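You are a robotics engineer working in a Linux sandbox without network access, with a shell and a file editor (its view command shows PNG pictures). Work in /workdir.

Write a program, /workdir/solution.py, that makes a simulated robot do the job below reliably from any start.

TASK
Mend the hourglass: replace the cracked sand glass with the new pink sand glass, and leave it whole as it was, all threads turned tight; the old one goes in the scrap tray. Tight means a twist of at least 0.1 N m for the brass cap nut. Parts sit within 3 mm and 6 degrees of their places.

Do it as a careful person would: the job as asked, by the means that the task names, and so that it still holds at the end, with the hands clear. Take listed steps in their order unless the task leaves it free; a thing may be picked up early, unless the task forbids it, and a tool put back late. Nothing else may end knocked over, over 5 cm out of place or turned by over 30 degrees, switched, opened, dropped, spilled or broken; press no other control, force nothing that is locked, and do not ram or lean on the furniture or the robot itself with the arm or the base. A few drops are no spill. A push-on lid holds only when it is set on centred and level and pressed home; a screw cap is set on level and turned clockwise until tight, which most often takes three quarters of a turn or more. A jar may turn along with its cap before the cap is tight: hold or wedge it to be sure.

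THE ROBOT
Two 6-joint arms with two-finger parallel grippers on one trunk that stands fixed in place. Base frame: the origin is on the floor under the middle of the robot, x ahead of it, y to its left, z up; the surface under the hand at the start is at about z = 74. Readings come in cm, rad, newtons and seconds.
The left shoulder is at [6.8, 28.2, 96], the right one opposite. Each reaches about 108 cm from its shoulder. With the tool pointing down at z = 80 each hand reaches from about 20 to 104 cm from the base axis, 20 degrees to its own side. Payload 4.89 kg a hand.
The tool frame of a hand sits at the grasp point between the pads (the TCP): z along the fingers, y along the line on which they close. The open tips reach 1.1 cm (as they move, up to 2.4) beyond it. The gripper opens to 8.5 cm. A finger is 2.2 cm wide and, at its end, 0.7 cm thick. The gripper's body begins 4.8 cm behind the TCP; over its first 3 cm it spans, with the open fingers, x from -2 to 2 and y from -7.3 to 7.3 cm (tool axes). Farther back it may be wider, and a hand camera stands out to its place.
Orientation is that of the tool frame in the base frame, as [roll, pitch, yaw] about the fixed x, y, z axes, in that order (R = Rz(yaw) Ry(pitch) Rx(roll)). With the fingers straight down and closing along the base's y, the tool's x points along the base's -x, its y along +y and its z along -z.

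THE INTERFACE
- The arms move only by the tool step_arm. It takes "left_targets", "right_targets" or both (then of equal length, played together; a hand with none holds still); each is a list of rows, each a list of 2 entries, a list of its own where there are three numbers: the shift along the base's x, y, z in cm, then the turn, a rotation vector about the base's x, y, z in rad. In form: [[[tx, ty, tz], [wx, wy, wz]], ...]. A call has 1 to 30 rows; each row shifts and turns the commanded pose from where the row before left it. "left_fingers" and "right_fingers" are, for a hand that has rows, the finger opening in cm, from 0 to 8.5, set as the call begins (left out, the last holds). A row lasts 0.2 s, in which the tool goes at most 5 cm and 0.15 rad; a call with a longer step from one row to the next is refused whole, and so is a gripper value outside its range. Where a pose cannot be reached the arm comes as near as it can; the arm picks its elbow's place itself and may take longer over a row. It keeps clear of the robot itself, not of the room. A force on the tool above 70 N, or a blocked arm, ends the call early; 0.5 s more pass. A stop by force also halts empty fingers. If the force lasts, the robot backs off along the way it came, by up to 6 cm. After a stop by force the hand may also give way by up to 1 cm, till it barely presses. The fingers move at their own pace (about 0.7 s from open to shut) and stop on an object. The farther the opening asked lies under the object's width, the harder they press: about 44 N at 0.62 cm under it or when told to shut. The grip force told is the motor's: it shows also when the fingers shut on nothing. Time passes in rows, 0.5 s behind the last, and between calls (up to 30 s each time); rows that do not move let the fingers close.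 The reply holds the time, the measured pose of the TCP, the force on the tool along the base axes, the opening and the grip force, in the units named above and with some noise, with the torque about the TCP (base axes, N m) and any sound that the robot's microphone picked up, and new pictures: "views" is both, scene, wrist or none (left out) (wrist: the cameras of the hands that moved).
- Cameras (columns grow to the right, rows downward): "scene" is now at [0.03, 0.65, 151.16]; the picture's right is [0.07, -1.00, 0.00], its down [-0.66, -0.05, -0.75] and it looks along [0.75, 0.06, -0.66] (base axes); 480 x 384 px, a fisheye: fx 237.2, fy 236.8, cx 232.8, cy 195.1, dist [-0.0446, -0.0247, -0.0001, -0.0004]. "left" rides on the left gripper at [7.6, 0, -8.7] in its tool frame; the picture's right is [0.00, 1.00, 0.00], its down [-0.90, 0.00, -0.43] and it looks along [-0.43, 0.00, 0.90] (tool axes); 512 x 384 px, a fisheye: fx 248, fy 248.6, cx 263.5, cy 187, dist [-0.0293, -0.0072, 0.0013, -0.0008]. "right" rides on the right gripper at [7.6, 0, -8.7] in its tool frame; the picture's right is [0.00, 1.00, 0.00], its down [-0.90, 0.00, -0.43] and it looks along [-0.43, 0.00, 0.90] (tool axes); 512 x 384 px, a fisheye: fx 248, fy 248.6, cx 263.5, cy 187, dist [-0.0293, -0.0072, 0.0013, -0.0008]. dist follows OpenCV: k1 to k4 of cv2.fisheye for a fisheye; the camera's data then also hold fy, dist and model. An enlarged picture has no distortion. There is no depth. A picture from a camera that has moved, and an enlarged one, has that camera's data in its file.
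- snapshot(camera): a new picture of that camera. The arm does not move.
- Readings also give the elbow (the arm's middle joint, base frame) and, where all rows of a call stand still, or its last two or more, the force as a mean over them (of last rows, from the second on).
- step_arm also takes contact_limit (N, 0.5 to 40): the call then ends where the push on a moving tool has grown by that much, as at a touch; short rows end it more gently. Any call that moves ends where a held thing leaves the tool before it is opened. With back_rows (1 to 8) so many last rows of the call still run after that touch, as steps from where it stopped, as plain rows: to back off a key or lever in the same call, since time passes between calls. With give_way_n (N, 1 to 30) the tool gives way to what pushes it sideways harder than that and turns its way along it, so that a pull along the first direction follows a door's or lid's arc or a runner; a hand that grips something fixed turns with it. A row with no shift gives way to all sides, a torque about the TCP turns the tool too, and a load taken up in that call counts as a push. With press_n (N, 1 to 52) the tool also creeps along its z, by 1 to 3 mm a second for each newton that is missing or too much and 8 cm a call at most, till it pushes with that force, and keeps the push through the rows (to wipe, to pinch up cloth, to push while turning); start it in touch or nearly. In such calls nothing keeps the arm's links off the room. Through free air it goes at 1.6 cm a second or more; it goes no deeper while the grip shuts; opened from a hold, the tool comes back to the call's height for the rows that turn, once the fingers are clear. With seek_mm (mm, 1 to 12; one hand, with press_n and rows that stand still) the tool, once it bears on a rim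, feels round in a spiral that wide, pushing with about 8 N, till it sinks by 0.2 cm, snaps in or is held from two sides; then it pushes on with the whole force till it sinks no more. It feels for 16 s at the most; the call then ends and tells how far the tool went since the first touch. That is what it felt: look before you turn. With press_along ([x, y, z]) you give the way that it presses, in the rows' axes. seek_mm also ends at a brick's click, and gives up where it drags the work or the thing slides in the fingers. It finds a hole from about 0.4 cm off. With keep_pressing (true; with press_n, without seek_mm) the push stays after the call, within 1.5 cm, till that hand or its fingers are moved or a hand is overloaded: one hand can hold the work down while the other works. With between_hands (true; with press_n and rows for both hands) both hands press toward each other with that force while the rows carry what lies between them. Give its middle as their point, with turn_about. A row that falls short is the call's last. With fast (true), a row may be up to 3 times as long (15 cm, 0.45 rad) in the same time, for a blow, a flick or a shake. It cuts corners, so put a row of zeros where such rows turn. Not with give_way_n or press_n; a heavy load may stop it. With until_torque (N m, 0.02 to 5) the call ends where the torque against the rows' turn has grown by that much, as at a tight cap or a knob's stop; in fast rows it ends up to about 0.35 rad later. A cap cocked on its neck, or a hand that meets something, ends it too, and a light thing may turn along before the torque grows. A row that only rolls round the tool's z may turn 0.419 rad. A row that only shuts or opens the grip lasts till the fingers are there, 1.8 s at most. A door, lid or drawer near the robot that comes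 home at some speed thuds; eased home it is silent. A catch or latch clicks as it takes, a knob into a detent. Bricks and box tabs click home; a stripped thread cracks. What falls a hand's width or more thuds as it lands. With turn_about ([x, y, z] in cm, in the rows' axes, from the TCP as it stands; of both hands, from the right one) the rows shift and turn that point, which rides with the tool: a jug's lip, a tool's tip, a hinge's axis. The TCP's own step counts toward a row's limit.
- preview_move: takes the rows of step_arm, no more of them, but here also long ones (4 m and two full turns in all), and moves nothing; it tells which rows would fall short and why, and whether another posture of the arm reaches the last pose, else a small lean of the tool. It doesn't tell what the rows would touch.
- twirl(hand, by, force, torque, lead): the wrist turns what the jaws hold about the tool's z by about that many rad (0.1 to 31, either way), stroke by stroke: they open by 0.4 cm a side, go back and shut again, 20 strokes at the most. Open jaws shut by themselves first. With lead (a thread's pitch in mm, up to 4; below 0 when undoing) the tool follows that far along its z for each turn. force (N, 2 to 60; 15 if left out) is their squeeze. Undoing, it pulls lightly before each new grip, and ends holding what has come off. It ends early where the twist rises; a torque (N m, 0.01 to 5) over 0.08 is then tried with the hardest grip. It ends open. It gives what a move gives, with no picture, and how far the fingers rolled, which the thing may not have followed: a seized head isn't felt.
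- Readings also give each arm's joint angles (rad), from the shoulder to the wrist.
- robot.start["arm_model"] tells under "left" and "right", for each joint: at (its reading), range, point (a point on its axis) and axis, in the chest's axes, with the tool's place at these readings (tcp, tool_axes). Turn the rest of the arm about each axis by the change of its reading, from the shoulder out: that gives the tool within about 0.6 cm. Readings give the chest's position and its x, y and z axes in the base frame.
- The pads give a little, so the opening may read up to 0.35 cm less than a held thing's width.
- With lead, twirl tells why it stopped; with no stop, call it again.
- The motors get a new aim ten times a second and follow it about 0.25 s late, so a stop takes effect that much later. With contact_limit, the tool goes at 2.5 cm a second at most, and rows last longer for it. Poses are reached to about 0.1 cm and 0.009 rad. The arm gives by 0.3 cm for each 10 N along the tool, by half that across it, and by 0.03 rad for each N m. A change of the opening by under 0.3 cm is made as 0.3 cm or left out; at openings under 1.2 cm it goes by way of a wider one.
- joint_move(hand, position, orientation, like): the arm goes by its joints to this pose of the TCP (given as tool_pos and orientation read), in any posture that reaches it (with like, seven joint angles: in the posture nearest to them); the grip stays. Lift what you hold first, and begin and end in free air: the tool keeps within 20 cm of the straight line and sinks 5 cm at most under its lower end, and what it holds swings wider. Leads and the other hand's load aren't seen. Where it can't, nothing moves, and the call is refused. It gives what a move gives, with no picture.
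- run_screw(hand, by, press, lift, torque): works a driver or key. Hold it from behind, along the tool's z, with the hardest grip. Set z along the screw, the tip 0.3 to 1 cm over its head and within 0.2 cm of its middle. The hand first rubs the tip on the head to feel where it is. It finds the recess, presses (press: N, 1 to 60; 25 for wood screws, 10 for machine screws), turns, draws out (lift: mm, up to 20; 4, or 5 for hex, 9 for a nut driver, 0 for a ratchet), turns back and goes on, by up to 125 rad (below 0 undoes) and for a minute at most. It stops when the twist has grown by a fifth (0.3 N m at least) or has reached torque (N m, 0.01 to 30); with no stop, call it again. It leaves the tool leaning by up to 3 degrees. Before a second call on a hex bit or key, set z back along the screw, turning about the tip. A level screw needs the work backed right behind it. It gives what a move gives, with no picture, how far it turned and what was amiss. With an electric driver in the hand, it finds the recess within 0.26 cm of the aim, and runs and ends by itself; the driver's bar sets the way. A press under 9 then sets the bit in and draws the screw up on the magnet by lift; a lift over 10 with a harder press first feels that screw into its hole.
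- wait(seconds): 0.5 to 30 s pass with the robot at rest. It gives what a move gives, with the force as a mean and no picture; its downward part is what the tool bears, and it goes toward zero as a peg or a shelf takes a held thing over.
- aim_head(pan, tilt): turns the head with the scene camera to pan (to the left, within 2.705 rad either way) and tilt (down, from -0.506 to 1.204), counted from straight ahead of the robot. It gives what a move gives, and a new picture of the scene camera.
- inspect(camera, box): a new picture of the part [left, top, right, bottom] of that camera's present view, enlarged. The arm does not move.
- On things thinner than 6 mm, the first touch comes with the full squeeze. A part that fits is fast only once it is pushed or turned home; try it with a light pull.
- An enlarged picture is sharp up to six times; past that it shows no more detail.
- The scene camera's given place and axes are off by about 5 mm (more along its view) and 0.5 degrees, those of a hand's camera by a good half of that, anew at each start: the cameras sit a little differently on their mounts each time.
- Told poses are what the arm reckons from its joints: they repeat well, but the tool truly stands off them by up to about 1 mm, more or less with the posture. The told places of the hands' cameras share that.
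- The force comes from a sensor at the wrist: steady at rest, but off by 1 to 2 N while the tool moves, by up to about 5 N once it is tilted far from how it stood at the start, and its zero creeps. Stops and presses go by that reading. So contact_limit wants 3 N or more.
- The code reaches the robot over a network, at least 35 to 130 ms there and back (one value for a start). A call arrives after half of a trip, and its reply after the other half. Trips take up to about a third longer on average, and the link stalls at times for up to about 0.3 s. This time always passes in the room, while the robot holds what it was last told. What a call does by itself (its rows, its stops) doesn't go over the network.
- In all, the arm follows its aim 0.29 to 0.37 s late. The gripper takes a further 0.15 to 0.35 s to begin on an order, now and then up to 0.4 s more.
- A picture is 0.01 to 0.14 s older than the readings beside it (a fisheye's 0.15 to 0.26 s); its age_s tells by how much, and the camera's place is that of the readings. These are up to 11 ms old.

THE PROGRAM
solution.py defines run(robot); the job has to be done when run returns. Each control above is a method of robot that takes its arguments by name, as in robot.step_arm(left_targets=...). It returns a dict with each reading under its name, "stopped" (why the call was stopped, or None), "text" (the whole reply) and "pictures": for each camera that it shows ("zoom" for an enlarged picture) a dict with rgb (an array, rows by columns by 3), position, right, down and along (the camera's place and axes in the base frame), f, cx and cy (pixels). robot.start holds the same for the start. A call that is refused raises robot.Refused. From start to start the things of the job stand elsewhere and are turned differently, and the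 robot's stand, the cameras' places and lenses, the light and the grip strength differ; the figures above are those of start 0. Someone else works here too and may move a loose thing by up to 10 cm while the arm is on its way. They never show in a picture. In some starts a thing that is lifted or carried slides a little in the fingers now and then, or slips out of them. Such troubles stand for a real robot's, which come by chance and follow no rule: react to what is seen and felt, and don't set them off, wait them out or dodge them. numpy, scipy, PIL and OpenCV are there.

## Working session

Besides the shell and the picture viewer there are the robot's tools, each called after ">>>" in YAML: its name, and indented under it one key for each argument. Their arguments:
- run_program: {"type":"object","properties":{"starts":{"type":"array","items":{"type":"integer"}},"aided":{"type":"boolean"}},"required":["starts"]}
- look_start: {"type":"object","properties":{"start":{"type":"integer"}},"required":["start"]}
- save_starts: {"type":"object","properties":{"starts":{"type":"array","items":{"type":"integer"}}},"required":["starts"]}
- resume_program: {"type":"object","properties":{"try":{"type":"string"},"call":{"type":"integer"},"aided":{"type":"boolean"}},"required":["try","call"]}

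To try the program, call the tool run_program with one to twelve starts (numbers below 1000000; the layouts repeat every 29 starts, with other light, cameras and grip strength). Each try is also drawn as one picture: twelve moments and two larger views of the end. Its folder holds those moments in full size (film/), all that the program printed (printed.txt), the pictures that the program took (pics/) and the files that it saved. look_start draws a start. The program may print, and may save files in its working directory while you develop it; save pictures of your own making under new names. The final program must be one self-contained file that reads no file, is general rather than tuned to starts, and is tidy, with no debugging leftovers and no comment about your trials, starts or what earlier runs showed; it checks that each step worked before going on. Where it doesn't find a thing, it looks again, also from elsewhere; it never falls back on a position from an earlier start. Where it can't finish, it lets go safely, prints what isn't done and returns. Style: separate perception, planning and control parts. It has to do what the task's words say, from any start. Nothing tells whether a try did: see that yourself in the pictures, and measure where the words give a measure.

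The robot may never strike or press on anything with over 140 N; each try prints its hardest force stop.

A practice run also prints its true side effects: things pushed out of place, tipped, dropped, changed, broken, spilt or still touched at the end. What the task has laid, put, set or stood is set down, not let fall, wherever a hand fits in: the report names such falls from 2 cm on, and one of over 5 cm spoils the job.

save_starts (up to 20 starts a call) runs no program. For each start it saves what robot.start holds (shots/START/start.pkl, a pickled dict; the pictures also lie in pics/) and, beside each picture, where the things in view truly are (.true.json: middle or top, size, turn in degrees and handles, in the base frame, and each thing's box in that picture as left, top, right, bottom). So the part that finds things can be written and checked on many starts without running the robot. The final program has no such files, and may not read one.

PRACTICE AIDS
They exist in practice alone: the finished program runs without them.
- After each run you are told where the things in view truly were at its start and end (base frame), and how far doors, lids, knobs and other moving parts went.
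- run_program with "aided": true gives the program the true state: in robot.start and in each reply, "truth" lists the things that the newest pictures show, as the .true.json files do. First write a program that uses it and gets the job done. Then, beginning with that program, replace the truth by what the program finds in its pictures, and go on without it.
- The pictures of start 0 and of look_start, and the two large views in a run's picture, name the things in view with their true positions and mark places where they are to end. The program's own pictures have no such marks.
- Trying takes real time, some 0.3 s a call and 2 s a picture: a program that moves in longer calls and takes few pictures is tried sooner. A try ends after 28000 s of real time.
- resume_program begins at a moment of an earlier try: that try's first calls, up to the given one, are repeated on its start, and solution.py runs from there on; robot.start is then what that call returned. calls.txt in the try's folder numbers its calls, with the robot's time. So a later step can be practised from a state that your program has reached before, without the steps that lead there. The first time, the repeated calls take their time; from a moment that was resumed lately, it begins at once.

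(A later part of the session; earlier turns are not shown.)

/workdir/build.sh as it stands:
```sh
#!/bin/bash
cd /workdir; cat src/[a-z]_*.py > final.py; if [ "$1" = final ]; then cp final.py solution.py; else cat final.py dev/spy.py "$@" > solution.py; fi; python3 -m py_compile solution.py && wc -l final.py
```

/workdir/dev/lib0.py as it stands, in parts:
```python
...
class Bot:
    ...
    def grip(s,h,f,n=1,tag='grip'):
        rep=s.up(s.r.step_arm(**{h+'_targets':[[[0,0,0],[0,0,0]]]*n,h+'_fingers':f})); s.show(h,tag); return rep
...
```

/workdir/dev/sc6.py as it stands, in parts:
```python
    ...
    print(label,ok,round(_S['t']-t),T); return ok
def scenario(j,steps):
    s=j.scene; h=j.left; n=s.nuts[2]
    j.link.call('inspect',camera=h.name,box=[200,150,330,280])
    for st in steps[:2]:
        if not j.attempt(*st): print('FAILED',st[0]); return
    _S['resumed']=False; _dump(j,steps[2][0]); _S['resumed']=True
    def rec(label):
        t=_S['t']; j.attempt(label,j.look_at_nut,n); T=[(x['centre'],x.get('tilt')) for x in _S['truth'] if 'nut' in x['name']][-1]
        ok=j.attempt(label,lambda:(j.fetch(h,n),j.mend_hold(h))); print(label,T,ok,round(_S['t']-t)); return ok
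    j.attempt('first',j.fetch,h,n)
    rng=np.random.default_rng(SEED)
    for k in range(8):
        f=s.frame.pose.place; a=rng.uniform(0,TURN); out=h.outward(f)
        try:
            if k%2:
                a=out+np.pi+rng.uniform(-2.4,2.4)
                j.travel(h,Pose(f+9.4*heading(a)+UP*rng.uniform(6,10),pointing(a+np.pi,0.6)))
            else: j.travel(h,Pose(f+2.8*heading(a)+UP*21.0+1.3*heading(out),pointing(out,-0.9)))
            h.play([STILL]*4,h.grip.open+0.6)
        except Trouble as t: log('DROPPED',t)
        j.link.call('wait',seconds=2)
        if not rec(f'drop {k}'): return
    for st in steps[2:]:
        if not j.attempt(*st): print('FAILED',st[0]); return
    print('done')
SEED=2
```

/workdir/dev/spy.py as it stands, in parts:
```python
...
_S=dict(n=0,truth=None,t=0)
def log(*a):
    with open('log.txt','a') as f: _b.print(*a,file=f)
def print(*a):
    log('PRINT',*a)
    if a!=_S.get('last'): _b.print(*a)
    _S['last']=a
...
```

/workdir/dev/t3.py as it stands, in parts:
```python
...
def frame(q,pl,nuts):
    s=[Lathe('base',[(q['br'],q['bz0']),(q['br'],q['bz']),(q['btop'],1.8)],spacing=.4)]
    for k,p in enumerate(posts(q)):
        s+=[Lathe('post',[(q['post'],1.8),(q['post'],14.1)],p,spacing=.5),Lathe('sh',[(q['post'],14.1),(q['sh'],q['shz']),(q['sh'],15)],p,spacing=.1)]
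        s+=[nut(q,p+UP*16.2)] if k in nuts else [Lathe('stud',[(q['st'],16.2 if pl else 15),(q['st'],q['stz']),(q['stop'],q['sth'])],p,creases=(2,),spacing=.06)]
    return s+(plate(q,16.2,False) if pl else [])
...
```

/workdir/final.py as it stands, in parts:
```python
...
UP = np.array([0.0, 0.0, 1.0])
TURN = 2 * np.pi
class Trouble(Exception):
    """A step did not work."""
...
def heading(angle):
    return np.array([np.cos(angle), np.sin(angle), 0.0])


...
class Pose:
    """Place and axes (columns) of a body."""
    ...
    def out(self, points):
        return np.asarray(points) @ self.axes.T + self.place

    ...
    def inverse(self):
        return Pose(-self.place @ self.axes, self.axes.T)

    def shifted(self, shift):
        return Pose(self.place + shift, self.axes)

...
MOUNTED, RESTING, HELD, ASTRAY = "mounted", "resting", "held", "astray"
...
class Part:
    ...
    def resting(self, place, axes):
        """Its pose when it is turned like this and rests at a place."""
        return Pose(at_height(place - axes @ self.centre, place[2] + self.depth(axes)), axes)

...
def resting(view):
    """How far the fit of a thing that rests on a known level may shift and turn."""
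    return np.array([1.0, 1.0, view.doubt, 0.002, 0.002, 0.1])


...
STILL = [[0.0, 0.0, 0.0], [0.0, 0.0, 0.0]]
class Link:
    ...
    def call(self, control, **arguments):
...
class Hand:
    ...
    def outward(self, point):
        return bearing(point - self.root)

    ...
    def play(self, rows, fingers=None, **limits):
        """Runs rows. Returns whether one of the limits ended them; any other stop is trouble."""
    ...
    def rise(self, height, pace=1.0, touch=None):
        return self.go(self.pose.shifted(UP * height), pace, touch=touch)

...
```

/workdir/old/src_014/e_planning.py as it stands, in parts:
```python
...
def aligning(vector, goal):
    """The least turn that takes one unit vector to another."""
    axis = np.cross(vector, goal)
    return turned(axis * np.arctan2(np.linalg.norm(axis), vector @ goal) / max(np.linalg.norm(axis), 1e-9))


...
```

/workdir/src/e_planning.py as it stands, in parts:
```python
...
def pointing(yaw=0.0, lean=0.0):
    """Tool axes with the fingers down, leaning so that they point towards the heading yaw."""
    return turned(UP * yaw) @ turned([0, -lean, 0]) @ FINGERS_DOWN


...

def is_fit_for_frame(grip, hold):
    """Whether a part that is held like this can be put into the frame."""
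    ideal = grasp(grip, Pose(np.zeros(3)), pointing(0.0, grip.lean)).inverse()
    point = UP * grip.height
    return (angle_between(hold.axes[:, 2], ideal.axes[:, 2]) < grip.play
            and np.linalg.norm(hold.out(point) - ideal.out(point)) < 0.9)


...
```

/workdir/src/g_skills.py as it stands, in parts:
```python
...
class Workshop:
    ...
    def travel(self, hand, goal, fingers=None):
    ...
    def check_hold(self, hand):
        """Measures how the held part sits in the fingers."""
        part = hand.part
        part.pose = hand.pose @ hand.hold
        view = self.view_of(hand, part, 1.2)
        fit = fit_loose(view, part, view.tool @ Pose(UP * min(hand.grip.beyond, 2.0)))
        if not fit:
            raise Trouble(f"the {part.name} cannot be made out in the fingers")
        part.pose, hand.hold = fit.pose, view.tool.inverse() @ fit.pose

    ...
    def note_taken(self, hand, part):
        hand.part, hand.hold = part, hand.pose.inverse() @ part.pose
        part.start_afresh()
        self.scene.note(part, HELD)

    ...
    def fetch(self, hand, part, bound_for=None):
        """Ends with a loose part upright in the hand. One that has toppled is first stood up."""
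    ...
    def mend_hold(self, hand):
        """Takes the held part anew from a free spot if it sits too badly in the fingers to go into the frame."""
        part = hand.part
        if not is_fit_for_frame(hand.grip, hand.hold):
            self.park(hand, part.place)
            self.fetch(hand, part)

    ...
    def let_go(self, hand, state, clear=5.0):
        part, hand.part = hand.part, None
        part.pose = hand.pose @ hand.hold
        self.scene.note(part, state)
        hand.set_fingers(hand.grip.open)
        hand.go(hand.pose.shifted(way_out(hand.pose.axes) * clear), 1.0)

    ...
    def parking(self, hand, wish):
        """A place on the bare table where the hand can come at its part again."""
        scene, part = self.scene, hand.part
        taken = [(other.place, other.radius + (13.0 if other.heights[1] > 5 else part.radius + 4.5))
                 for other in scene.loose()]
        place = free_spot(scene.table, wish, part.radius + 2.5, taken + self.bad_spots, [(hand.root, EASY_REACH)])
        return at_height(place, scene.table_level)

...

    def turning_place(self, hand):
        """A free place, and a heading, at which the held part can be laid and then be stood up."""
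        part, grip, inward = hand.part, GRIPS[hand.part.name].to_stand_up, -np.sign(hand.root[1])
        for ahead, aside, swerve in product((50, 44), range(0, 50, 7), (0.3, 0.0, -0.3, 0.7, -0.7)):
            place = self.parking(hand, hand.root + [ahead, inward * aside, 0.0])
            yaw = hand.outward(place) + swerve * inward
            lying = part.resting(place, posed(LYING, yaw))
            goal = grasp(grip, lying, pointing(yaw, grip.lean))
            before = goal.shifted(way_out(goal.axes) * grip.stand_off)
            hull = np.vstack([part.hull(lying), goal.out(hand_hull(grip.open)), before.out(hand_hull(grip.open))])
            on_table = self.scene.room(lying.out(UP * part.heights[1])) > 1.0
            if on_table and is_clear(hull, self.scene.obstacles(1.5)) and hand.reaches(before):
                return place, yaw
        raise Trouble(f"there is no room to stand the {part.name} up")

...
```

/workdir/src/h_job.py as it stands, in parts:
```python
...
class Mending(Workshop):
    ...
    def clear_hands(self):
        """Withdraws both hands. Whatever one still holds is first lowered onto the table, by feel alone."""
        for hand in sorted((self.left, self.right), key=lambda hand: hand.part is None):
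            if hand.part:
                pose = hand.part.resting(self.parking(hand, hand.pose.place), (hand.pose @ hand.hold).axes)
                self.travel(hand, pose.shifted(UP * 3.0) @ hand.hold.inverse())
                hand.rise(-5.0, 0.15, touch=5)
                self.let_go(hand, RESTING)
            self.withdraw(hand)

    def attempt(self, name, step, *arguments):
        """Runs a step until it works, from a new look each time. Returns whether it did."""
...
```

View /tmp/a.png

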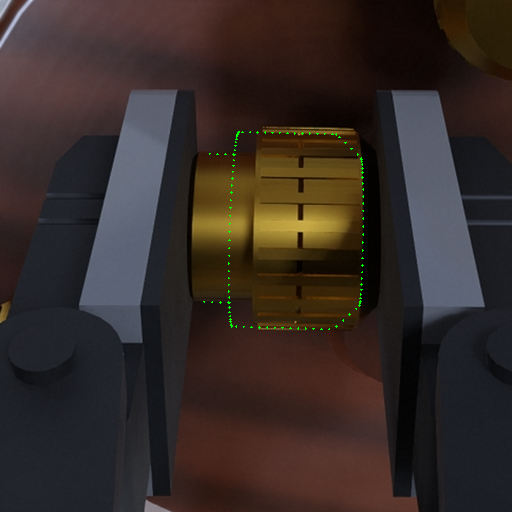

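```bash
cd /workdir && python - <<'E'
import re
def sub(f,a,b):
    s=open(f).read(); assert s.count(a)==1,(f,a,s.count(a)); open(f,'w').write(s.replace(a,b))
sub('src/e_planning.py','''def is_fit_for_frame(grip, hold):''','''def squared(grip, hold):
    """How a part sits once the fingers have pressed its axis along or across the line on which they close."""
    axis, point = hold.axes[:, 2], UP * grip.height
    goal = axis * ([0, 1, 0] if abs(axis[1]) > 0.7 else [1, 0, 1])
    axes = aligning(axis, goal / np.linalg.norm(goal)) @ hold.axes
    return Pose(hold.out(point) - axes @ point, axes)


def is_fit_for_frame(grip, hold):''')
sub('src/g_skills.py','''hand.part, hand.hold = part, hand.pose.inverse() @ part.pose
''','''hand.part, hand.hold = part, squared(hand.grip, hand.pose.inverse() @ part.pose)
''')
sub('src/g_skills.py','''        """Measures how the held part sits in the fingers."""''','''        """Measures how the held part sits in the fingers. If that fails, it is laid aside to be taken anew."""''')
sub('src/g_skills.py','''        if not fit:
            raise Trouble(f"the {part.name} cannot be made out in the fingers")''','''        if not fit:
            self.lay_aside(hand)
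            raise Trouble(f"the {part.name} cannot be made out in the fingers")''')
sub('src/g_skills.py','''    def turning_place(self, hand):''','''    def lay_aside(self, hand):
        """Lowers the held part onto the table by feel alone, however it hangs in the fingers."""
        part = hand.part
        pose = part.resting(self.parking(hand, hand.pose.place), (hand.pose @ hand.hold).axes)
        hand.rise(part.radius)
        self.travel(hand, pose.shifted(UP * (part.radius + 2.0)) @ hand.hold.inverse())
        hand.rise(-part.radius - 4.0, 0.15, touch=5)
        self.let_go(hand, RESTING)

    def turning_place(self, hand):''')
sub('src/h_job.py','''        """Withdraws both hands. Whatever one still holds is first lowered onto the table, by feel alone."""
        for hand in sorted((self.left, self.right), key=lambda hand: hand.part is None):
            if hand.part:
                pose = hand.part.resting(self.parking(hand, hand.pose.place), (hand.pose @ hand.hold).axes)
                self.travel(hand, pose.shifted(UP * 3.0) @ hand.hold.inverse())
                hand.rise(-5.0, 0.15, touch=5)
                self.let_go(hand, RESTING)
''','''        for hand in sorted((self.left, self.right), key=lambda hand: hand.part is None):
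            if hand.part:
                self.lay_aside(hand)
''')
E
./build.sh; python - <<'E'
s=open('/workdir/dev/sc6.py').read()
i=s.index('def scenario')
new='''def scenario(j,steps):
    s=j.scene; h=j.left; n=s.nuts[2]
    j.link.call('inspect',camera=h.name,box=[200,150,330,280])
    def rec(label):
        t=_S['t']; j.attempt(label,j.look_at_nut,n); T=[(x['centre'],x.get('tilt')) for x in _S['truth'] if 'nut' in x['name']][-1]
        ok=j.attempt(label,lambda:(j.fetch(h,n),j.mend_hold(h))); print(label,T,ok,round(_S['t']-t)); return ok
    j.attempt('first',j.fetch,h,n)
    rng=np.random.default_rng(SEED)
    for k in range(6):
        f=s.frame.pose.place; a=rng.uniform(0,TURN); out=h.outward(f)
        try:
            if k%2:
                a=out+np.pi+rng.uniform(-2.4,2.4)
                j.travel(h,Pose(f+9.4*heading(a)+UP*rng.uniform(6,10),pointing(a+np.pi,0.6)))
            else: j.travel(h,Pose(f+2.8*heading(a)+UP*21.0+1.3*heading(out),pointing(out,-0.9)))
            h.play([STILL]*4,h.grip.open+0.6)
        except Trouble as t: log('DROPPED',t)
        j.link.call('wait',seconds=2)
        if not rec(f'drop {k}'): return
    j.lay_aside(h)
    for st in steps:
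        if not j.attempt(*st): print('FAILED',st[0]); return
    print('done')
SEED=2
'''
open('/workdir/dev/sc7.py','w').write(s[:i]+new)
E
python dev/res.py 046_start12 1 dev/sc7.py; sed -n 697,701p runs/046_start12/calls.txt | cut -c1-150
```

```text
1858 final.py
1858 final.py
screw nut 3 tight call 229
697 1099.0 s wait
698 1099.0 s inspect
699 1109.7 s inspect
700 1109.8 s preview_move
701 1110.7 s step_arm
```

>>> resume_program:
  try: "046_start12"
  call: 699
  aided: true

```text
start 12: the program ran to its end; ended at 2347 s after 787 calls; force stops 0; side effects: hourglass nut2 on the floor; picture: runs/047_start12/film.png
truly, at the start (base frame, cm): hourglass frame middle [82.5, -1.7, 83.2], turned -88.0 degrees; pink sand glass middle [87.9, 11.6, 81.2], turned -88.0 degrees; hourglass end plate middle [82.5, -1.7, 90.7], turned -88.0 degrees; brass cap nut middle [87.2, -1.5, 91.9], turned -88.0 degrees; brass cap nut middle [80.0, 2.3, 91.9], turned -88.0 degrees; brass cap nut middle [80.3, -5.8, 91.9], turned -88.0 degrees; cracked sand glass middle [82.5, -1.7, 83.0], turned -88.0 degrees; scrap tray top [86.3, -21.5, 75.1], turned -88.0 degrees
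truly, at the end (base frame, cm): hourglass frame middle [82.6, -1.6, 83.2], turned -88.0 degrees; pink sand glass middle [82.6, -1.6, 83.0], turned -125.0 degrees; hourglass end plate middle [82.5, -1.6, 90.7], turned -88.0 degrees; brass cap nut middle [87.3, -1.4, 92.0], turned -52.0 degrees; brass cap nut middle [-29.0, 87.2, 1.0], turned -44.0 degrees; brass cap nut middle [80.4, -5.7, 91.9], turned -23.0 degrees; cracked sand glass middle [84.7, -22.4, 81.6], turned -135.0 degrees; scrap tray top [86.3, -21.5, 75.1], turned -88.0 degrees
drop 0 ([65.9, 2.8, 91.2], 180) True 155
drop 1 ([48.5, -11.9, 75.0], 180) True 159
drop 2 ([61.7, 0.5, 91.2], 90) True 114
Trouble in 'drop 3': the fingers came down on the cap nut.
drop 3 ([69.5, 6.7, 75.0], 90) True 133
drop 4 ([64.8, 3.4, 91.2], 180) True 146
drop 5 ([54.7, 6.2, 75.0], 180) True 151
done
```

```bash
cd /workdir && grep -n "== STEP\|PRINT\|DROPPED\|NUTHEIGHT\|TWIST" runs/047_start12/log.txt | tail -32 | cut -c1-150; echo; grep -n "^   T " runs/047_start12/log.txt | awk '{n=gsub(/nut /,"nut "); print $1,n}' | awk '{if($2!=p)print; p=$2}' | tail -20
```

```text
210:   NUTHEIGHT None
211:== STEP drop 1 1328.6
348:PRINT drop 1 ([48.5, -11.9, 75.0], 180) True 159
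354:DROPPED the cap nut has left the fingers
355:== STEP drop 2 1491.7
373:   NUTHEIGHT None
374:== STEP drop 2 1498.8
477:PRINT drop 2 ([61.7, 0.5, 91.2], 90) True 114
483:DROPPED the cap nut has left the fingers
484:== STEP drop 3 1621.6
502:   NUTHEIGHT None
503:== STEP drop 3 1631.2
542:PRINT Trouble in 'drop 3': the fingers came down on the cap nut.
544:== STEP drop 3 1669.0
622:PRINT drop 3 ([69.5, 6.7, 75.0], 90) True 133
628:DROPPED the cap nut has left the fingers
629:== STEP drop 4 1765.8
647:   NUTHEIGHT None
648:== STEP drop 4 1773.0
791:PRINT drop 4 ([64.8, 3.4, 91.2], 180) True 146
797:DROPPED the cap nut has left the fingers
798:== STEP drop 5 1928.1
816:   NUTHEIGHT None
817:== STEP drop 5 1935.6
949:PRINT drop 5 ([54.7, 6.2, 75.0], 180) True 151
955:== STEP screw nut 3 tight 2090.0
1067:   TWIST 0.08 0.08
1079:   TWIST 0.22 0.22
1096:   NUTHEIGHT 0.025206014713432978
1097:== STEP put the hourglass back 2269.2
1175:== STEP clear the hands 2331.7
1177:PRINT done

2: 3
```

View /workdir/runs/047_start12/film.png

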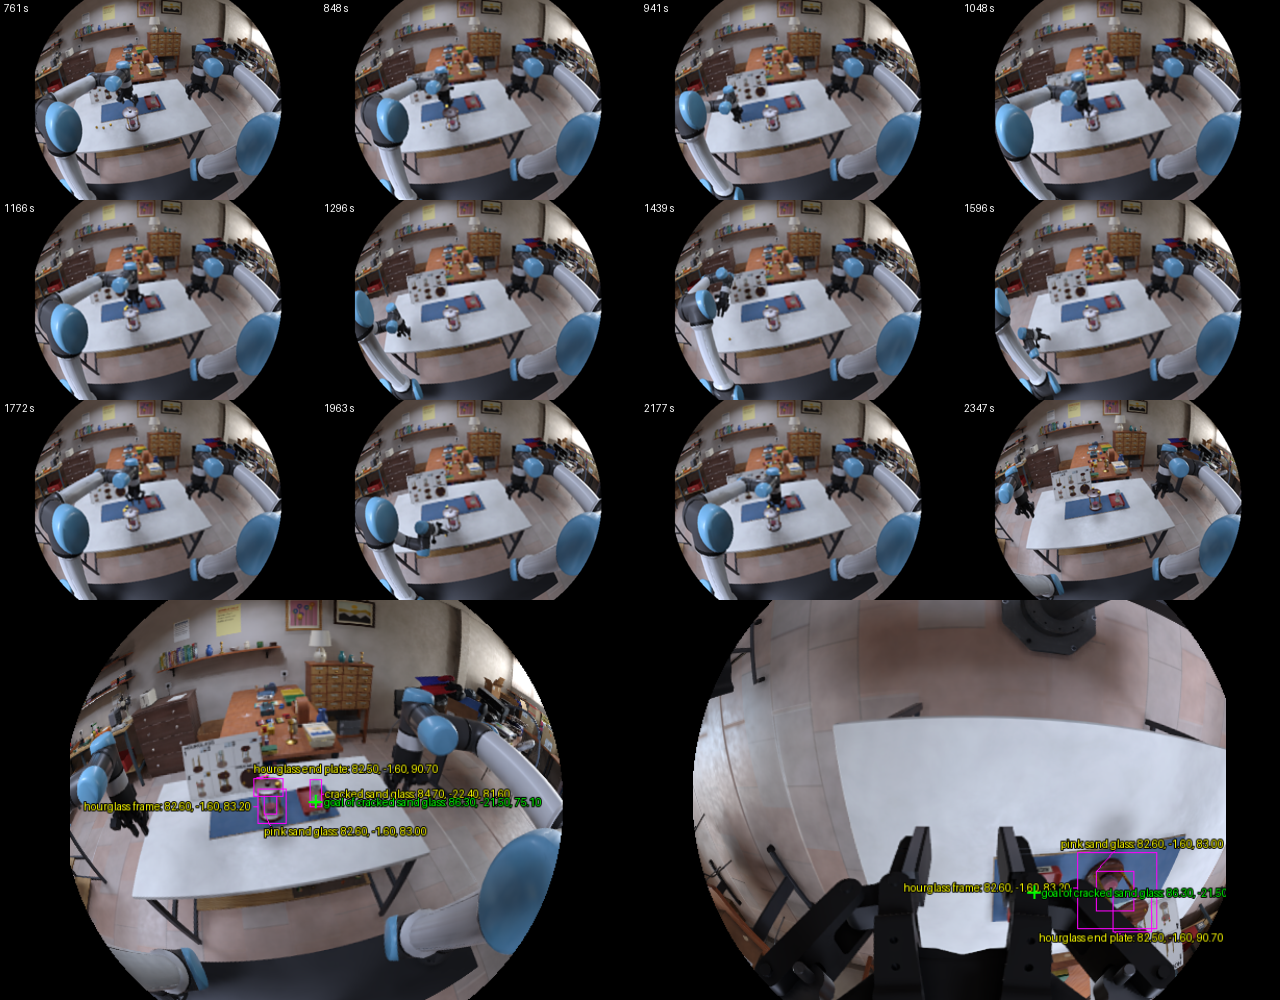

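```bash
cd /workdir && python - <<'E'
import re
last=None;call=None
for i,l in enumerate(open('runs/047_start12/log.txt')):
    if l.startswith('['): call=l[:60].strip()
    if l.startswith('   T '):
        n=re.findall(r'nut (\[[^\]]*\]) (\S+) (\S+)',l)
        key=str(n[:2])
        if key!=last: print(i+1,call,n)
        last=key
E
sed -n 1,22p runs/047_start12/log.txt | cut -c1-260
```

```text
2 [1] _run_code.<module>.scenario ZOOM {'camera': 'left', 'box [('[67.5, 1.5, 91.3]', '-27.0', '0'), ('[-29.0, 87.2, 1.0]', '-44.0', '90'), ('[67.6, 18.5, 75.0]', '-143.0', '0')]
1000 [670] view_round.look.enlarge ZOOM {'camera': 'left', 'box': [('[67.5, 1.2, 91.3]', '-29.0', '0'), ('[-29.0, 87.2, 1.0]', '-44.0', '90'), ('[62.8, -5.4, 91.8]', '-133.0', '0')]
1008 [677] view_round.look.enlarge ZOOM {'camera': 'left', 'box': [('[67.5, 1.1, 91.3]', '-30.0', '0'), ('[-29.0, 87.2, 1.0]', '-44.0', '90'), ('[62.7, -5.5, 91.7]', '-93.0', '0')]
1016 [684] view_round.look.enlarge ZOOM {'camera': 'left', 'box': [('[67.5, 0.7, 91.3]', '-32.0', '0'), ('[-29.0, 87.2, 1.0]', '-44.0', '90'), ('[62.5, -5.7, 91.6]', '-53.0', '0')]
1024 [691] view_round.look.enlarge ZOOM {'camera': 'left', 'box': [('[67.5, 0.5, 91.3]', '-34.0', '0'), ('[-29.0, 87.2, 1.0]', '-44.0', '90'), ('[62.4, -5.8, 91.5]', '-15.0', '0')]
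1033 [699] view_round.look.enlarge ZOOM {'camera': 'left', 'box': [('[67.5, 0.3, 91.3]', '-35.0', '0'), ('[-29.0, 87.2, 1.0]', '-44.0', '90'), ('[62.2, -5.9, 91.4]', '24.0', '0')]
1041 [706] view_round.look.enlarge ZOOM {'camera': 'left', 'box': [('[67.5, 0.1, 91.3]', '-36.0', '0'), ('[-29.0, 87.2, 1.0]', '-44.0', '90'), ('[62.0, -5.9, 91.3]', '63.0', '0')]
1050 [714] view_round.look.enlarge ZOOM {'camera': 'left', 'box': [('[67.5, -0.1, 91.3]', '-37.0', '0'), ('[-29.0, 87.2, 1.0]', '-44.0', '90'), ('[61.9, -6.0, 91.2]', '101.0', '0')]
1058 [721] view_round.look.enlarge ZOOM {'camera': 'left', 'box': [('[67.5, -0.4, 91.3]', '-39.0', '0'), ('[-29.0, 87.2, 1.0]', '-44.0', '90'), ('[61.7, -6.1, 91.2]', '8.0', '0')]
1122 [776] view_round.look.enlarge ZOOM {'camera': 'right', 'box' [('[67.6, -0.4, 92.8]', '-39.0', '0'), ('[-29.0, 87.2, 1.0]', '-44.0', '90'), ('[61.8, -6.1, 92.8]', '-10.0', '0')]
1128 [780] view_round.look.enlarge ZOOM {'camera': 'right', 'box' [('[87.1, -1.9, 93.1]', '-53.0', '0'), ('[-29.0, 87.2, 1.0]', '-44.0', '90'), ('[80.1, -6.1, 93.1]', '-24.0', '0')]
1167 [786] view_round.look.enlarge ZOOM {'camera': 'right', 'box' [('[87.3, -1.4, 92.0]', '-52.0', '0'), ('[-29.0, 87.2, 1.0]', '-44.0', '90'), ('[80.4, -5.7, 91.9]', '-23.0', '0')]
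[1] _run_code.<module>.scenario ZOOM {'camera': 'left', 'box': [200, 150, 330, 280]}
   T frame [63.3, -0.6, 82.5] -63.0 0 | pink [63.3, -0.6, 82.3] -100.0 0 | plate [63.4, -0.7, 90.0] -63.0 0 | nut [67.5, 1.5, 91.3] -27.0 0 | nut [-29.0, 87.2, 1.0] -44.0 90 | nut [67.6, 18.5, 75.0] -143.0 0 | cracked [84.7, -22.4, 81.6] -135.0 0 | tray [86.3,
== STEP first 0
[3] travel.cross.go l t=1115.5 p=[58.65, 3.02, 99.03] tilt=[ 3. 29.] q6=-1.47 F=[-0.9, 0.4, -1.1] Mz=-0.02 w=3.2 g=0.2  
[4] travel.cross.go l t=1118.5 p=[67.47, 18.51, 99.0] tilt=[-0. -0.] q6=-0.202 F=[-1.1, -0.2, 0.2] Mz=0.0 w=3.2 g=0.1  
[5] find.travel.go l t=1124.3 p=[67.5, 18.48, 86.3] tilt=[-0. -0.] q6=-0.204 F=[-0.8, 0.1, -0.2] Mz=0.0 w=3.2 g=0.0  
[6] find.travel.go l t=1126.9 p=[67.49, 18.45, 81.27] tilt=[-0. -0.] q6=-0.204 F=[-0.8, -0.3, 0.0] Mz=0.0 w=3.2 g=0.0  
[8] view_round.look.enlarge ZOOM {'camera': 'left', 'box': [220, 150, 310, 240]}
   T frame [63.3, -0.6, 82.5] -63.0 0 | pink [63.3, -0.6, 82.3] -100.0 0 | plate [63.4, -0.7, 90.0] -63.0 0 | nut [67.5, 1.5, 91.3] -27.0 0 | nut [-29.0, 87.2, 1.0] -44.0 90 | nut [67.6, 18.5, 75.0] -143.0 0 | cracked [84.7, -22.4, 81.6] -135.0 0 | tray [86.3,
   FIT nut [67.52 18.51 74.03] yaw -151.6 tilt 0.0 d=[ 0.01 -0.   -0.  ] s=0.71 err= w=3.2 nut:0.71
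[10] pick_up.take.go l t=1129.0 p=[67.56, 18.55, 81.28] tilt=[-0. -0.] q6=-0.206 F=[-1.1, -0.6, 0.3] Mz=0.01 w=3.2 g=0.0  
[11] pick_up.take.go l t=1131.7 p=[67.57, 18.55, 76.73] tilt=[-0. -0.] q6=-0.206 F=[-1.3, -0.2, 0.0] Mz=0.01 w=3.2 g=0.1  
[12] take.settle.go l t=1132.5 p=[67.47, 18.58, 76.73] tilt=[-0. -0.] q6=-0.206 F=[-0.9, -0.4, -0.2] Mz=0.01 w=3.2 g=0.1  
[13] take.settle.go l t=1133.3 p=[67.55, 18.45, 76.84] tilt=[-0. -0.] q6=-0.204 F=[-0.7, 0.1, 0.0] Mz=-0.01 w=3.2 g=0.1  
[14] take.settle.go l t=1134.2 p=[67.45, 18.49, 76.73] tilt=[-0. -0.] q6=-0.204 F=[-1.0, -0.2, 0.0] Mz=0.0 w=3.2 g=0.1  
[15] take.close_on.set_fingers l t=1136.0 p=[67.44, 18.49, 76.75] tilt=[-0. -0.] q6=-0.204 F=[-1.0, 0.0, 0.3] Mz=0.0 w=2.08 g=16.9  
[16] pick_up.rise.go l t=1137.7 p=[67.48, 18.46, 78.35] tilt=[-0. -0.] q6=-0.204 F=[-1.3, -0.1, -1.2] Mz=0.0 w=2.08 g=16.7  
[18] view_round.look.enlarge ZOOM {'camera': 'left', 'box': [214, 183, 318, 287]}
   T frame [63.3, -0.6, 82.5] -63.0 0 | pink [63.3, -0.6, 82.3] -100.0 0 | plate [63.4, -0.7, 90.0] -63.0 0 | nut [67.5, 1.5, 91.3] -27.0 0 | nut [-29.0, 87.2, 1.0] -44.0 90 | nut [67.6, 18.4, 76.6] -143.0 0 | cracked [84.7, -22.4, 81.6] -135.0 0 | tray [86.3,
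   FIT nut [67.55 18.38 75.57] yaw -151.6 tilt 0.3 d=[-0.01 -0.1  -0.06] s=0.73 err= w=2.08 nut:0.73
   FIT nut [67.55 18.38 75.57] yaw -151.6 tilt 0.3 d=[-0.01 -0.1  -0.06] s=0.74 err= w=2.08 nut:0.74
   HOLD cap nut shift [-0.02 -0.1   0.03] turn [-0.25 -0.09 -0.07] at [-0.09 -0.06  1.58]
```

```bash
cd /workdir && ./build.sh && rm -rf src_v48 && cp -r src src_v48 && df -h /workdir | tail -1
```

```text
1858 final.py
/dev/vda        252G  3.2G   78G   4% /
```

>>> run_program:
  starts: [108,109,110,111,112,113,114,115]

```text
start 108: the program ran to its end; ended at 1537 s after 899 calls; force stops 0; side effects: none; picture: runs/048_start108/film.png
truly, at the start (base frame, cm): hourglass frame middle [86.7, 10.1, 83.2], turned -90.0 degrees; pink sand glass middle [92.7, 23.1, 81.2], turned -90.0 degrees; hourglass end plate middle [86.7, 10.1, 90.7], turned -90.0 degrees; brass cap nut middle [91.4, 10.1, 91.9], turned -90.0 degrees; brass cap nut middle [84.4, 6.0, 91.9], turned -90.0 degrees; cracked sand glass middle [86.7, 10.1, 83.0], turned -90.0 degrees; scrap tray top [89.8, -9.9, 75.1], turned -90.0 degrees
truly, at the end (base frame, cm): hourglass frame middle [86.8, 10.2, 83.2], turned -89.0 degrees; pink sand glass middle [86.8, 10.2, 83.0], turned -137.0 degrees; hourglass end plate middle [86.9, 10.3, 90.7], turned -90.0 degrees; brass cap nut middle [91.5, 10.2, 91.9], turned 164.0 degrees; brass cap nut middle [84.4, 14.2, 91.9], turned 158.0 degrees; brass cap nut middle [84.5, 6.1, 91.9], turned 163.0 degrees; cracked sand glass middle [88.1, -10.5, 81.6], turned -128.0 degrees; scrap tray top [89.8, -9.9, 75.1], turned -90.0 degrees
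The hourglass is mended.

start 109: the program ran to its end; ended at 1342 s after 835 calls; force stops 0; side effects: none; picture: runs/048_start109/film.png
truly, at the start (base frame, cm): hourglass frame middle [82.4, 9.7, 83.2], turned -89.0 degrees; pink sand glass middle [88.2, 22.8, 81.2], turned -89.0 degrees; hourglass end plate middle [82.3, 9.7, 90.7], turned -89.0 degrees; brass cap nut middle [79.9, 13.8, 91.9], turned -89.0 degrees; brass cap nut middle [80.1, 5.6, 91.9], turned -89.0 degrees; cracked sand glass middle [82.4, 9.7, 83.0], turned -89.0 degrees; scrap tray top [85.6, -10.2, 75.1], turned -89.0 degrees
truly, at the end (base frame, cm): hourglass frame middle [82.5, 9.6, 83.2], turned -89.0 degrees; pink sand glass middle [82.5, 9.6, 83.0], turned -135.0 degrees; hourglass end plate middle [82.5, 9.7, 90.7], turned -89.0 degrees; brass cap nut middle [87.1, 9.7, 91.9], turned 152.0 degrees; brass cap nut middle [80.0, 13.6, 91.9], turned 163.0 degrees; brass cap nut middle [80.2, 5.5, 91.9], turned -176.0 degrees; cracked sand glass middle [84.1, -10.8, 81.6], turned -128.0 degrees; scrap tray top [85.6, -10.2, 75.1], turned -89.0 degrees
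The hourglass is mended.

start 110: the program ran to its end; ended at 2682 s after 1322 calls; force stops 0; side effects: none; picture: runs/048_start110/film.png
truly, at the start (base frame, cm): hourglass frame middle [87.1, 10.2, 83.2], turned -92.0 degrees; pink sand glass middle [93.6, 23.0, 81.2], turned -92.0 degrees; hourglass end plate middle [87.1, 10.2, 90.7], turned -92.0 degrees; brass cap nut middle [91.8, 10.0, 91.9], turned -92.0 degrees; brass cap nut middle [84.9, 14.4, 91.9], turned -92.0 degrees; brass cap nut middle [84.6, 6.3, 91.9], turned -92.0 degrees; cracked sand glass middle [87.1, 10.2, 83.0], turned -92.0 degrees; scrap tray top [89.3, -9.9, 75.1], turned -92.0 degrees
truly, at the end (base frame, cm): hourglass frame middle [87.2, 10.3, 83.2], turned -92.0 degrees; pink sand glass middle [87.2, 10.3, 83.0], turned -144.0 degrees; hourglass end plate middle [87.2, 10.4, 90.7], turned -92.0 degrees; brass cap nut middle [91.9, 10.1, 91.9], turned 145.0 degrees; brass cap nut middle [85.0, 14.4, 91.9], turned 163.0 degrees; brass cap nut middle [84.7, 6.3, 91.9], turned 173.0 degrees; cracked sand glass middle [87.8, -10.4, 81.6], turned -129.0 degrees; scrap tray top [89.3, -9.9, 75.1], turned -92.0 degrees
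Trouble in 'put the hourglass back': the hourglass has left the fingers.
Trouble in 'put the hourglass back': the hourglass is nowhere to be seen.
Trouble in 'put the hourglass back': the hourglass cannot be made out in the fingers.
The hourglass is mended.

start 111: the program ran to its end; ended at 1426 s after 846 calls; force stops 0; side effects: none; picture: runs/048_start111/film.png
truly, at the start (base frame, cm): hourglass frame middle [80.5, 1.0, 83.2], turned -90.0 degrees; pink sand glass middle [86.5, 14.0, 81.2], turned -90.0 degrees; hourglass end plate middle [80.5, 1.0, 90.7], turned -90.0 degrees; brass cap nut middle [85.2, 1.0, 91.9], turned -90.0 degrees; brass cap nut middle [78.1, -3.1, 91.9], turned -90.0 degrees; cracked sand glass middle [80.5, 1.0, 83.0], turned -90.0 degrees; scrap tray top [83.5, -19.0, 75.1], turned -90.0 degrees
truly, at the end (base frame, cm): hourglass frame middle [80.6, 1.0, 83.2], turned -90.0 degrees; pink sand glass middle [80.6, 1.1, 83.0], turned -131.0 degrees; hourglass end plate middle [80.6, 1.2, 90.7], turned -90.0 degrees; brass cap nut middle [85.3, 1.0, 91.9], turned 100.0 degrees; brass cap nut middle [78.2, 5.1, 91.9], turned 160.0 degrees; brass cap nut middle [78.2, -3.0, 91.9], turned 167.0 degrees; cracked sand glass middle [81.7, -19.6, 81.6], turned -132.0 degrees; scrap tray top [83.5, -19.0, 75.1], turned -90.0 degrees
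The hourglass is mended.

start 112: the program ran to its end; ended at 1388 s after 828 calls; force stops 0; side effects: none; picture: runs/048_start112/film.png
truly, at the start (base frame, cm): hourglass frame middle [81.7, 6.1, 83.2], turned -89.0 degrees; pink sand glass middle [87.6, 19.2, 81.2], turned -89.0 degrees; hourglass end plate middle [81.7, 6.1, 90.7], turned -89.0 degrees; brass cap nut middle [79.3, 10.2, 91.9], turned -89.0 degrees; brass cap nut middle [79.4, 2.0, 91.9], turned -89.0 degrees; cracked sand glass middle [81.7, 6.1, 83.0], turned -89.0 degrees; scrap tray top [85.0, -13.8, 75.1], turned -89.0 degrees
truly, at the end (base frame, cm): hourglass frame middle [81.8, 6.2, 83.2], turned -90.0 degrees; pink sand glass middle [81.8, 6.2, 83.0], turned -134.0 degrees; hourglass end plate middle [81.8, 6.1, 90.7], turned -89.0 degrees; brass cap nut middle [86.5, 6.2, 91.9], turned 151.0 degrees; brass cap nut middle [79.4, 10.2, 91.9], turned 155.0 degrees; brass cap nut middle [79.5, 2.1, 91.9], turned 159.0 degrees; cracked sand glass middle [83.4, -14.5, 81.6], turned -130.0 degrees; scrap tray top [85.0, -13.8, 75.1], turned -89.0 degrees
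The hourglass is mended.

start 113: the program ran to its end; ended at 1495 s after 858 calls; force stops 0; side effects: none; picture: runs/048_start113/film.png
truly, at the start (base frame, cm): hourglass frame middle [86.9, 15.2, 83.2], turned -91.0 degrees; pink sand glass middle [93.2, 28.1, 81.2], turned -91.0 degrees; hourglass end plate middle [86.9, 15.2, 90.7], turned -91.0 degrees; brass cap nut middle [84.5, 11.2, 91.9], turned -91.0 degrees; cracked sand glass middle [86.9, 15.2, 83.0], turned -91.0 degrees; scrap tray top [89.5, -4.9, 75.1], turned -91.0 degrees
truly, at the end (base frame, cm): hourglass frame middle [87.0, 15.3, 83.2], turned -91.0 degrees; pink sand glass middle [86.9, 15.3, 83.0], turned -143.0 degrees; hourglass end plate middle [86.9, 15.3, 90.7], turned -91.0 degrees; brass cap nut middle [91.7, 15.2, 91.9], turned 142.0 degrees; brass cap nut middle [84.7, 19.4, 91.9], turned 141.0 degrees; brass cap nut middle [84.5, 11.3, 91.9], turned 159.0 degrees; cracked sand glass middle [87.8, -5.5, 81.6], turned -125.0 degrees; scrap tray top [89.5, -4.9, 75.1], turned -91.0 degrees
The hourglass is mended.

start 114: the program ran to its end; ended at 1529 s after 913 calls; force stops 0; side effects: none; picture: runs/048_start114/film.png
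truly, at the start (base frame, cm): hourglass frame middle [80.5, 6.0, 83.2], turned -90.0 degrees; pink sand glass middle [86.5, 19.0, 81.2], turned -90.0 degrees; hourglass end plate middle [80.5, 6.0, 90.7], turned -90.0 degrees; brass cap nut middle [85.2, 6.0, 91.9], turned -90.0 degrees; brass cap nut middle [78.2, 10.0, 91.9], turned -90.0 degrees; cracked sand glass middle [80.5, 6.0, 83.0], turned -90.0 degrees; scrap tray top [83.5, -14.0, 75.1], turned -90.0 degrees
truly, at the end (base frame, cm): hourglass frame middle [80.7, 6.1, 83.2], turned -90.0 degrees; pink sand glass middle [80.6, 6.2, 83.0], turned -135.0 degrees; hourglass end plate middle [80.7, 6.2, 90.7], turned -90.0 degrees; brass cap nut middle [85.4, 6.1, 91.9], turned 41.0 degrees; brass cap nut middle [78.3, 10.2, 91.9], turned 165.0 degrees; brass cap nut middle [78.3, 2.0, 91.9], turned 170.0 degrees; cracked sand glass middle [81.9, -14.7, 81.6], turned -136.0 degrees; scrap tray top [83.5, -14.0, 75.1], turned -90.0 degrees
Trouble in 'take nut 1 off': the cap nut has left the fingers.
The hourglass is mended.

start 115: the program ran to its end; ended at 1438 s after 855 calls; force stops 0; side effects: none; picture: runs/048_start115/film.png
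truly, at the start (base frame, cm): hourglass frame middle [81.6, -7.0, 83.2], turned -91.0 degrees; pink sand glass middle [88.0, 5.8, 81.2], turned -91.0 degrees; hourglass end plate middle [81.6, -7.0, 90.7], turned -91.0 degrees; brass cap nut middle [86.3, -7.2, 91.9], turned -91.0 degrees; brass cap nut middle [79.2, -11.1, 91.9], turned -91.0 degrees; cracked sand glass middle [81.6, -7.0, 83.0], turned -91.0 degrees; scrap tray top [84.2, -27.1, 75.1], turned -91.0 degrees
truly, at the end (base frame, cm): hourglass frame middle [81.5, -7.0, 83.2], turned -91.0 degrees; pink sand glass middle [81.5, -7.0, 83.0], turned -129.0 degrees; hourglass end plate middle [81.5, -7.1, 90.7], turned -91.0 degrees; brass cap nut middle [86.2, -7.1, 91.9], turned 140.0 degrees; brass cap nut middle [79.2, -2.9, 91.9], turned 146.0 degrees; brass cap nut middle [79.0, -11.0, 91.9], turned 156.0 degrees; cracked sand glass middle [82.8, -27.9, 81.6], turned -140.0 degrees; scrap tray top [84.2, -27.1, 75.1], turned -91.0 degrees
The hourglass is mended.
```

```bash
cd /workdir; for s in 108 109 110 111 112 113 114 115; do echo "== $s: $(grep 'TWIST\|STEP screw' runs/048_start$s/log.txt | awk '/STEP/{printf " |"} /TWIST/{printf " %.2f/%.2f",$2,$3}') g=$(grep -o 'g=[0-9.]*' runs/048_start$s/log.txt | cut -c3- | sort -n | tail -1) H=$(grep NUTHEIGHT runs/048_start$s/log.txt | tail -3 | awk '{printf " %.2f",$2}')"; done; cat dev/seg.sh; grep -n "STEP put the hourglass back\|PRINT" runs/048_start110/log.txt
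```

```text
== 108:  | 0.08/0.08 0.22/0.22 | 0.08/0.08 0.22/0.22 | 0.08/0.01 0.08/0.08 0.22/0.22 g=40.4 H= 0.01 0.02 0.02
== 109:  | 0.08/0.08 0.22/0.22 | 0.08/0.08 0.22/0.22 | 0.08/0.08 0.22/0.22 g=42.3 H= 0.01 0.01 0.03
== 110:  | 0.08/0.08 0.22/0.22 | 0.08/-0.01 0.08/0.08 0.22/0.22 | 0.08/0.08 0.22/0.22 g=41.3 H= -0.02 0.03 -0.00
== 111:  | 0.08/0.00 0.08/0.08 0.22/0.22 | 0.08/0.08 0.22/0.22 | 0.08/0.08 0.22/0.22 g=36.2 H= -0.02 0.02 -0.03
== 112:  | 0.08/0.08 0.22/0.22 | 0.08/0.08 0.22/0.22 | 0.08/0.08 0.22/0.22 g=44.4 H= 0.00 -0.01 -0.01
== 113:  | 0.08/0.08 0.22/0.22 | 0.08/0.08 0.22/0.22 | 0.08/-0.02 0.08/0.08 0.22/0.22 g=42.6 H= -0.01 -0.01 -0.01
== 114:  | 0.08/0.08 0.22/0.22 | 0.08/0.08 0.22/0.22 | 0.08/0.08 0.22/0.22 g=44.5 H= -0.04 -0.00 -0.02
== 115:  | 0.08/0.08 0.22/0.22 | 0.08/0.08 0.22/0.22 | 0.08/0.08 0.22/0.22 g=45.5 H= 0.05 0.04 0.02
#!/bin/bash
# seg.sh RUN from to [n]
awk -v a="$2" -v b="$3" '$0~a{f=1} f&&$0~b{exit} f' runs/$1/log.txt | awk '!/FIT/ || ($0 ~ /s=0\.[4-9]/)' | grep -v -E "preview|ZOOM" | sed -E 's/frame \[[^|]*\| pink[^|]*\| plate[^|]*\|//; s/\| cracked.*//; s/err= //; s/ Mz=[-0-9.]*//; s/ nut:[0-9.]*$//; s/stopped in row/row/' | awk '!/^   T / || $0!=t {print} /^   T /{t=$0}' | cut -c1-165 | head -${4:-70}
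1038:== STEP put the hourglass back 1455.6
1111:PRINT Trouble in 'put the hourglass back': the hourglass has left the fingers.
1113:== STEP put the hourglass back 1505.1
1446:PRINT Trouble in 'put the hourglass back': the hourglass is nowhere to be seen.
1447:== STEP put the hourglass back 2126.6
1745:PRINT Trouble in 'put the hourglass back': the hourglass cannot be made out in the fingers.
1747:== STEP put the hourglass back 2613.2
1861:PRINT The hourglass is mended.
```

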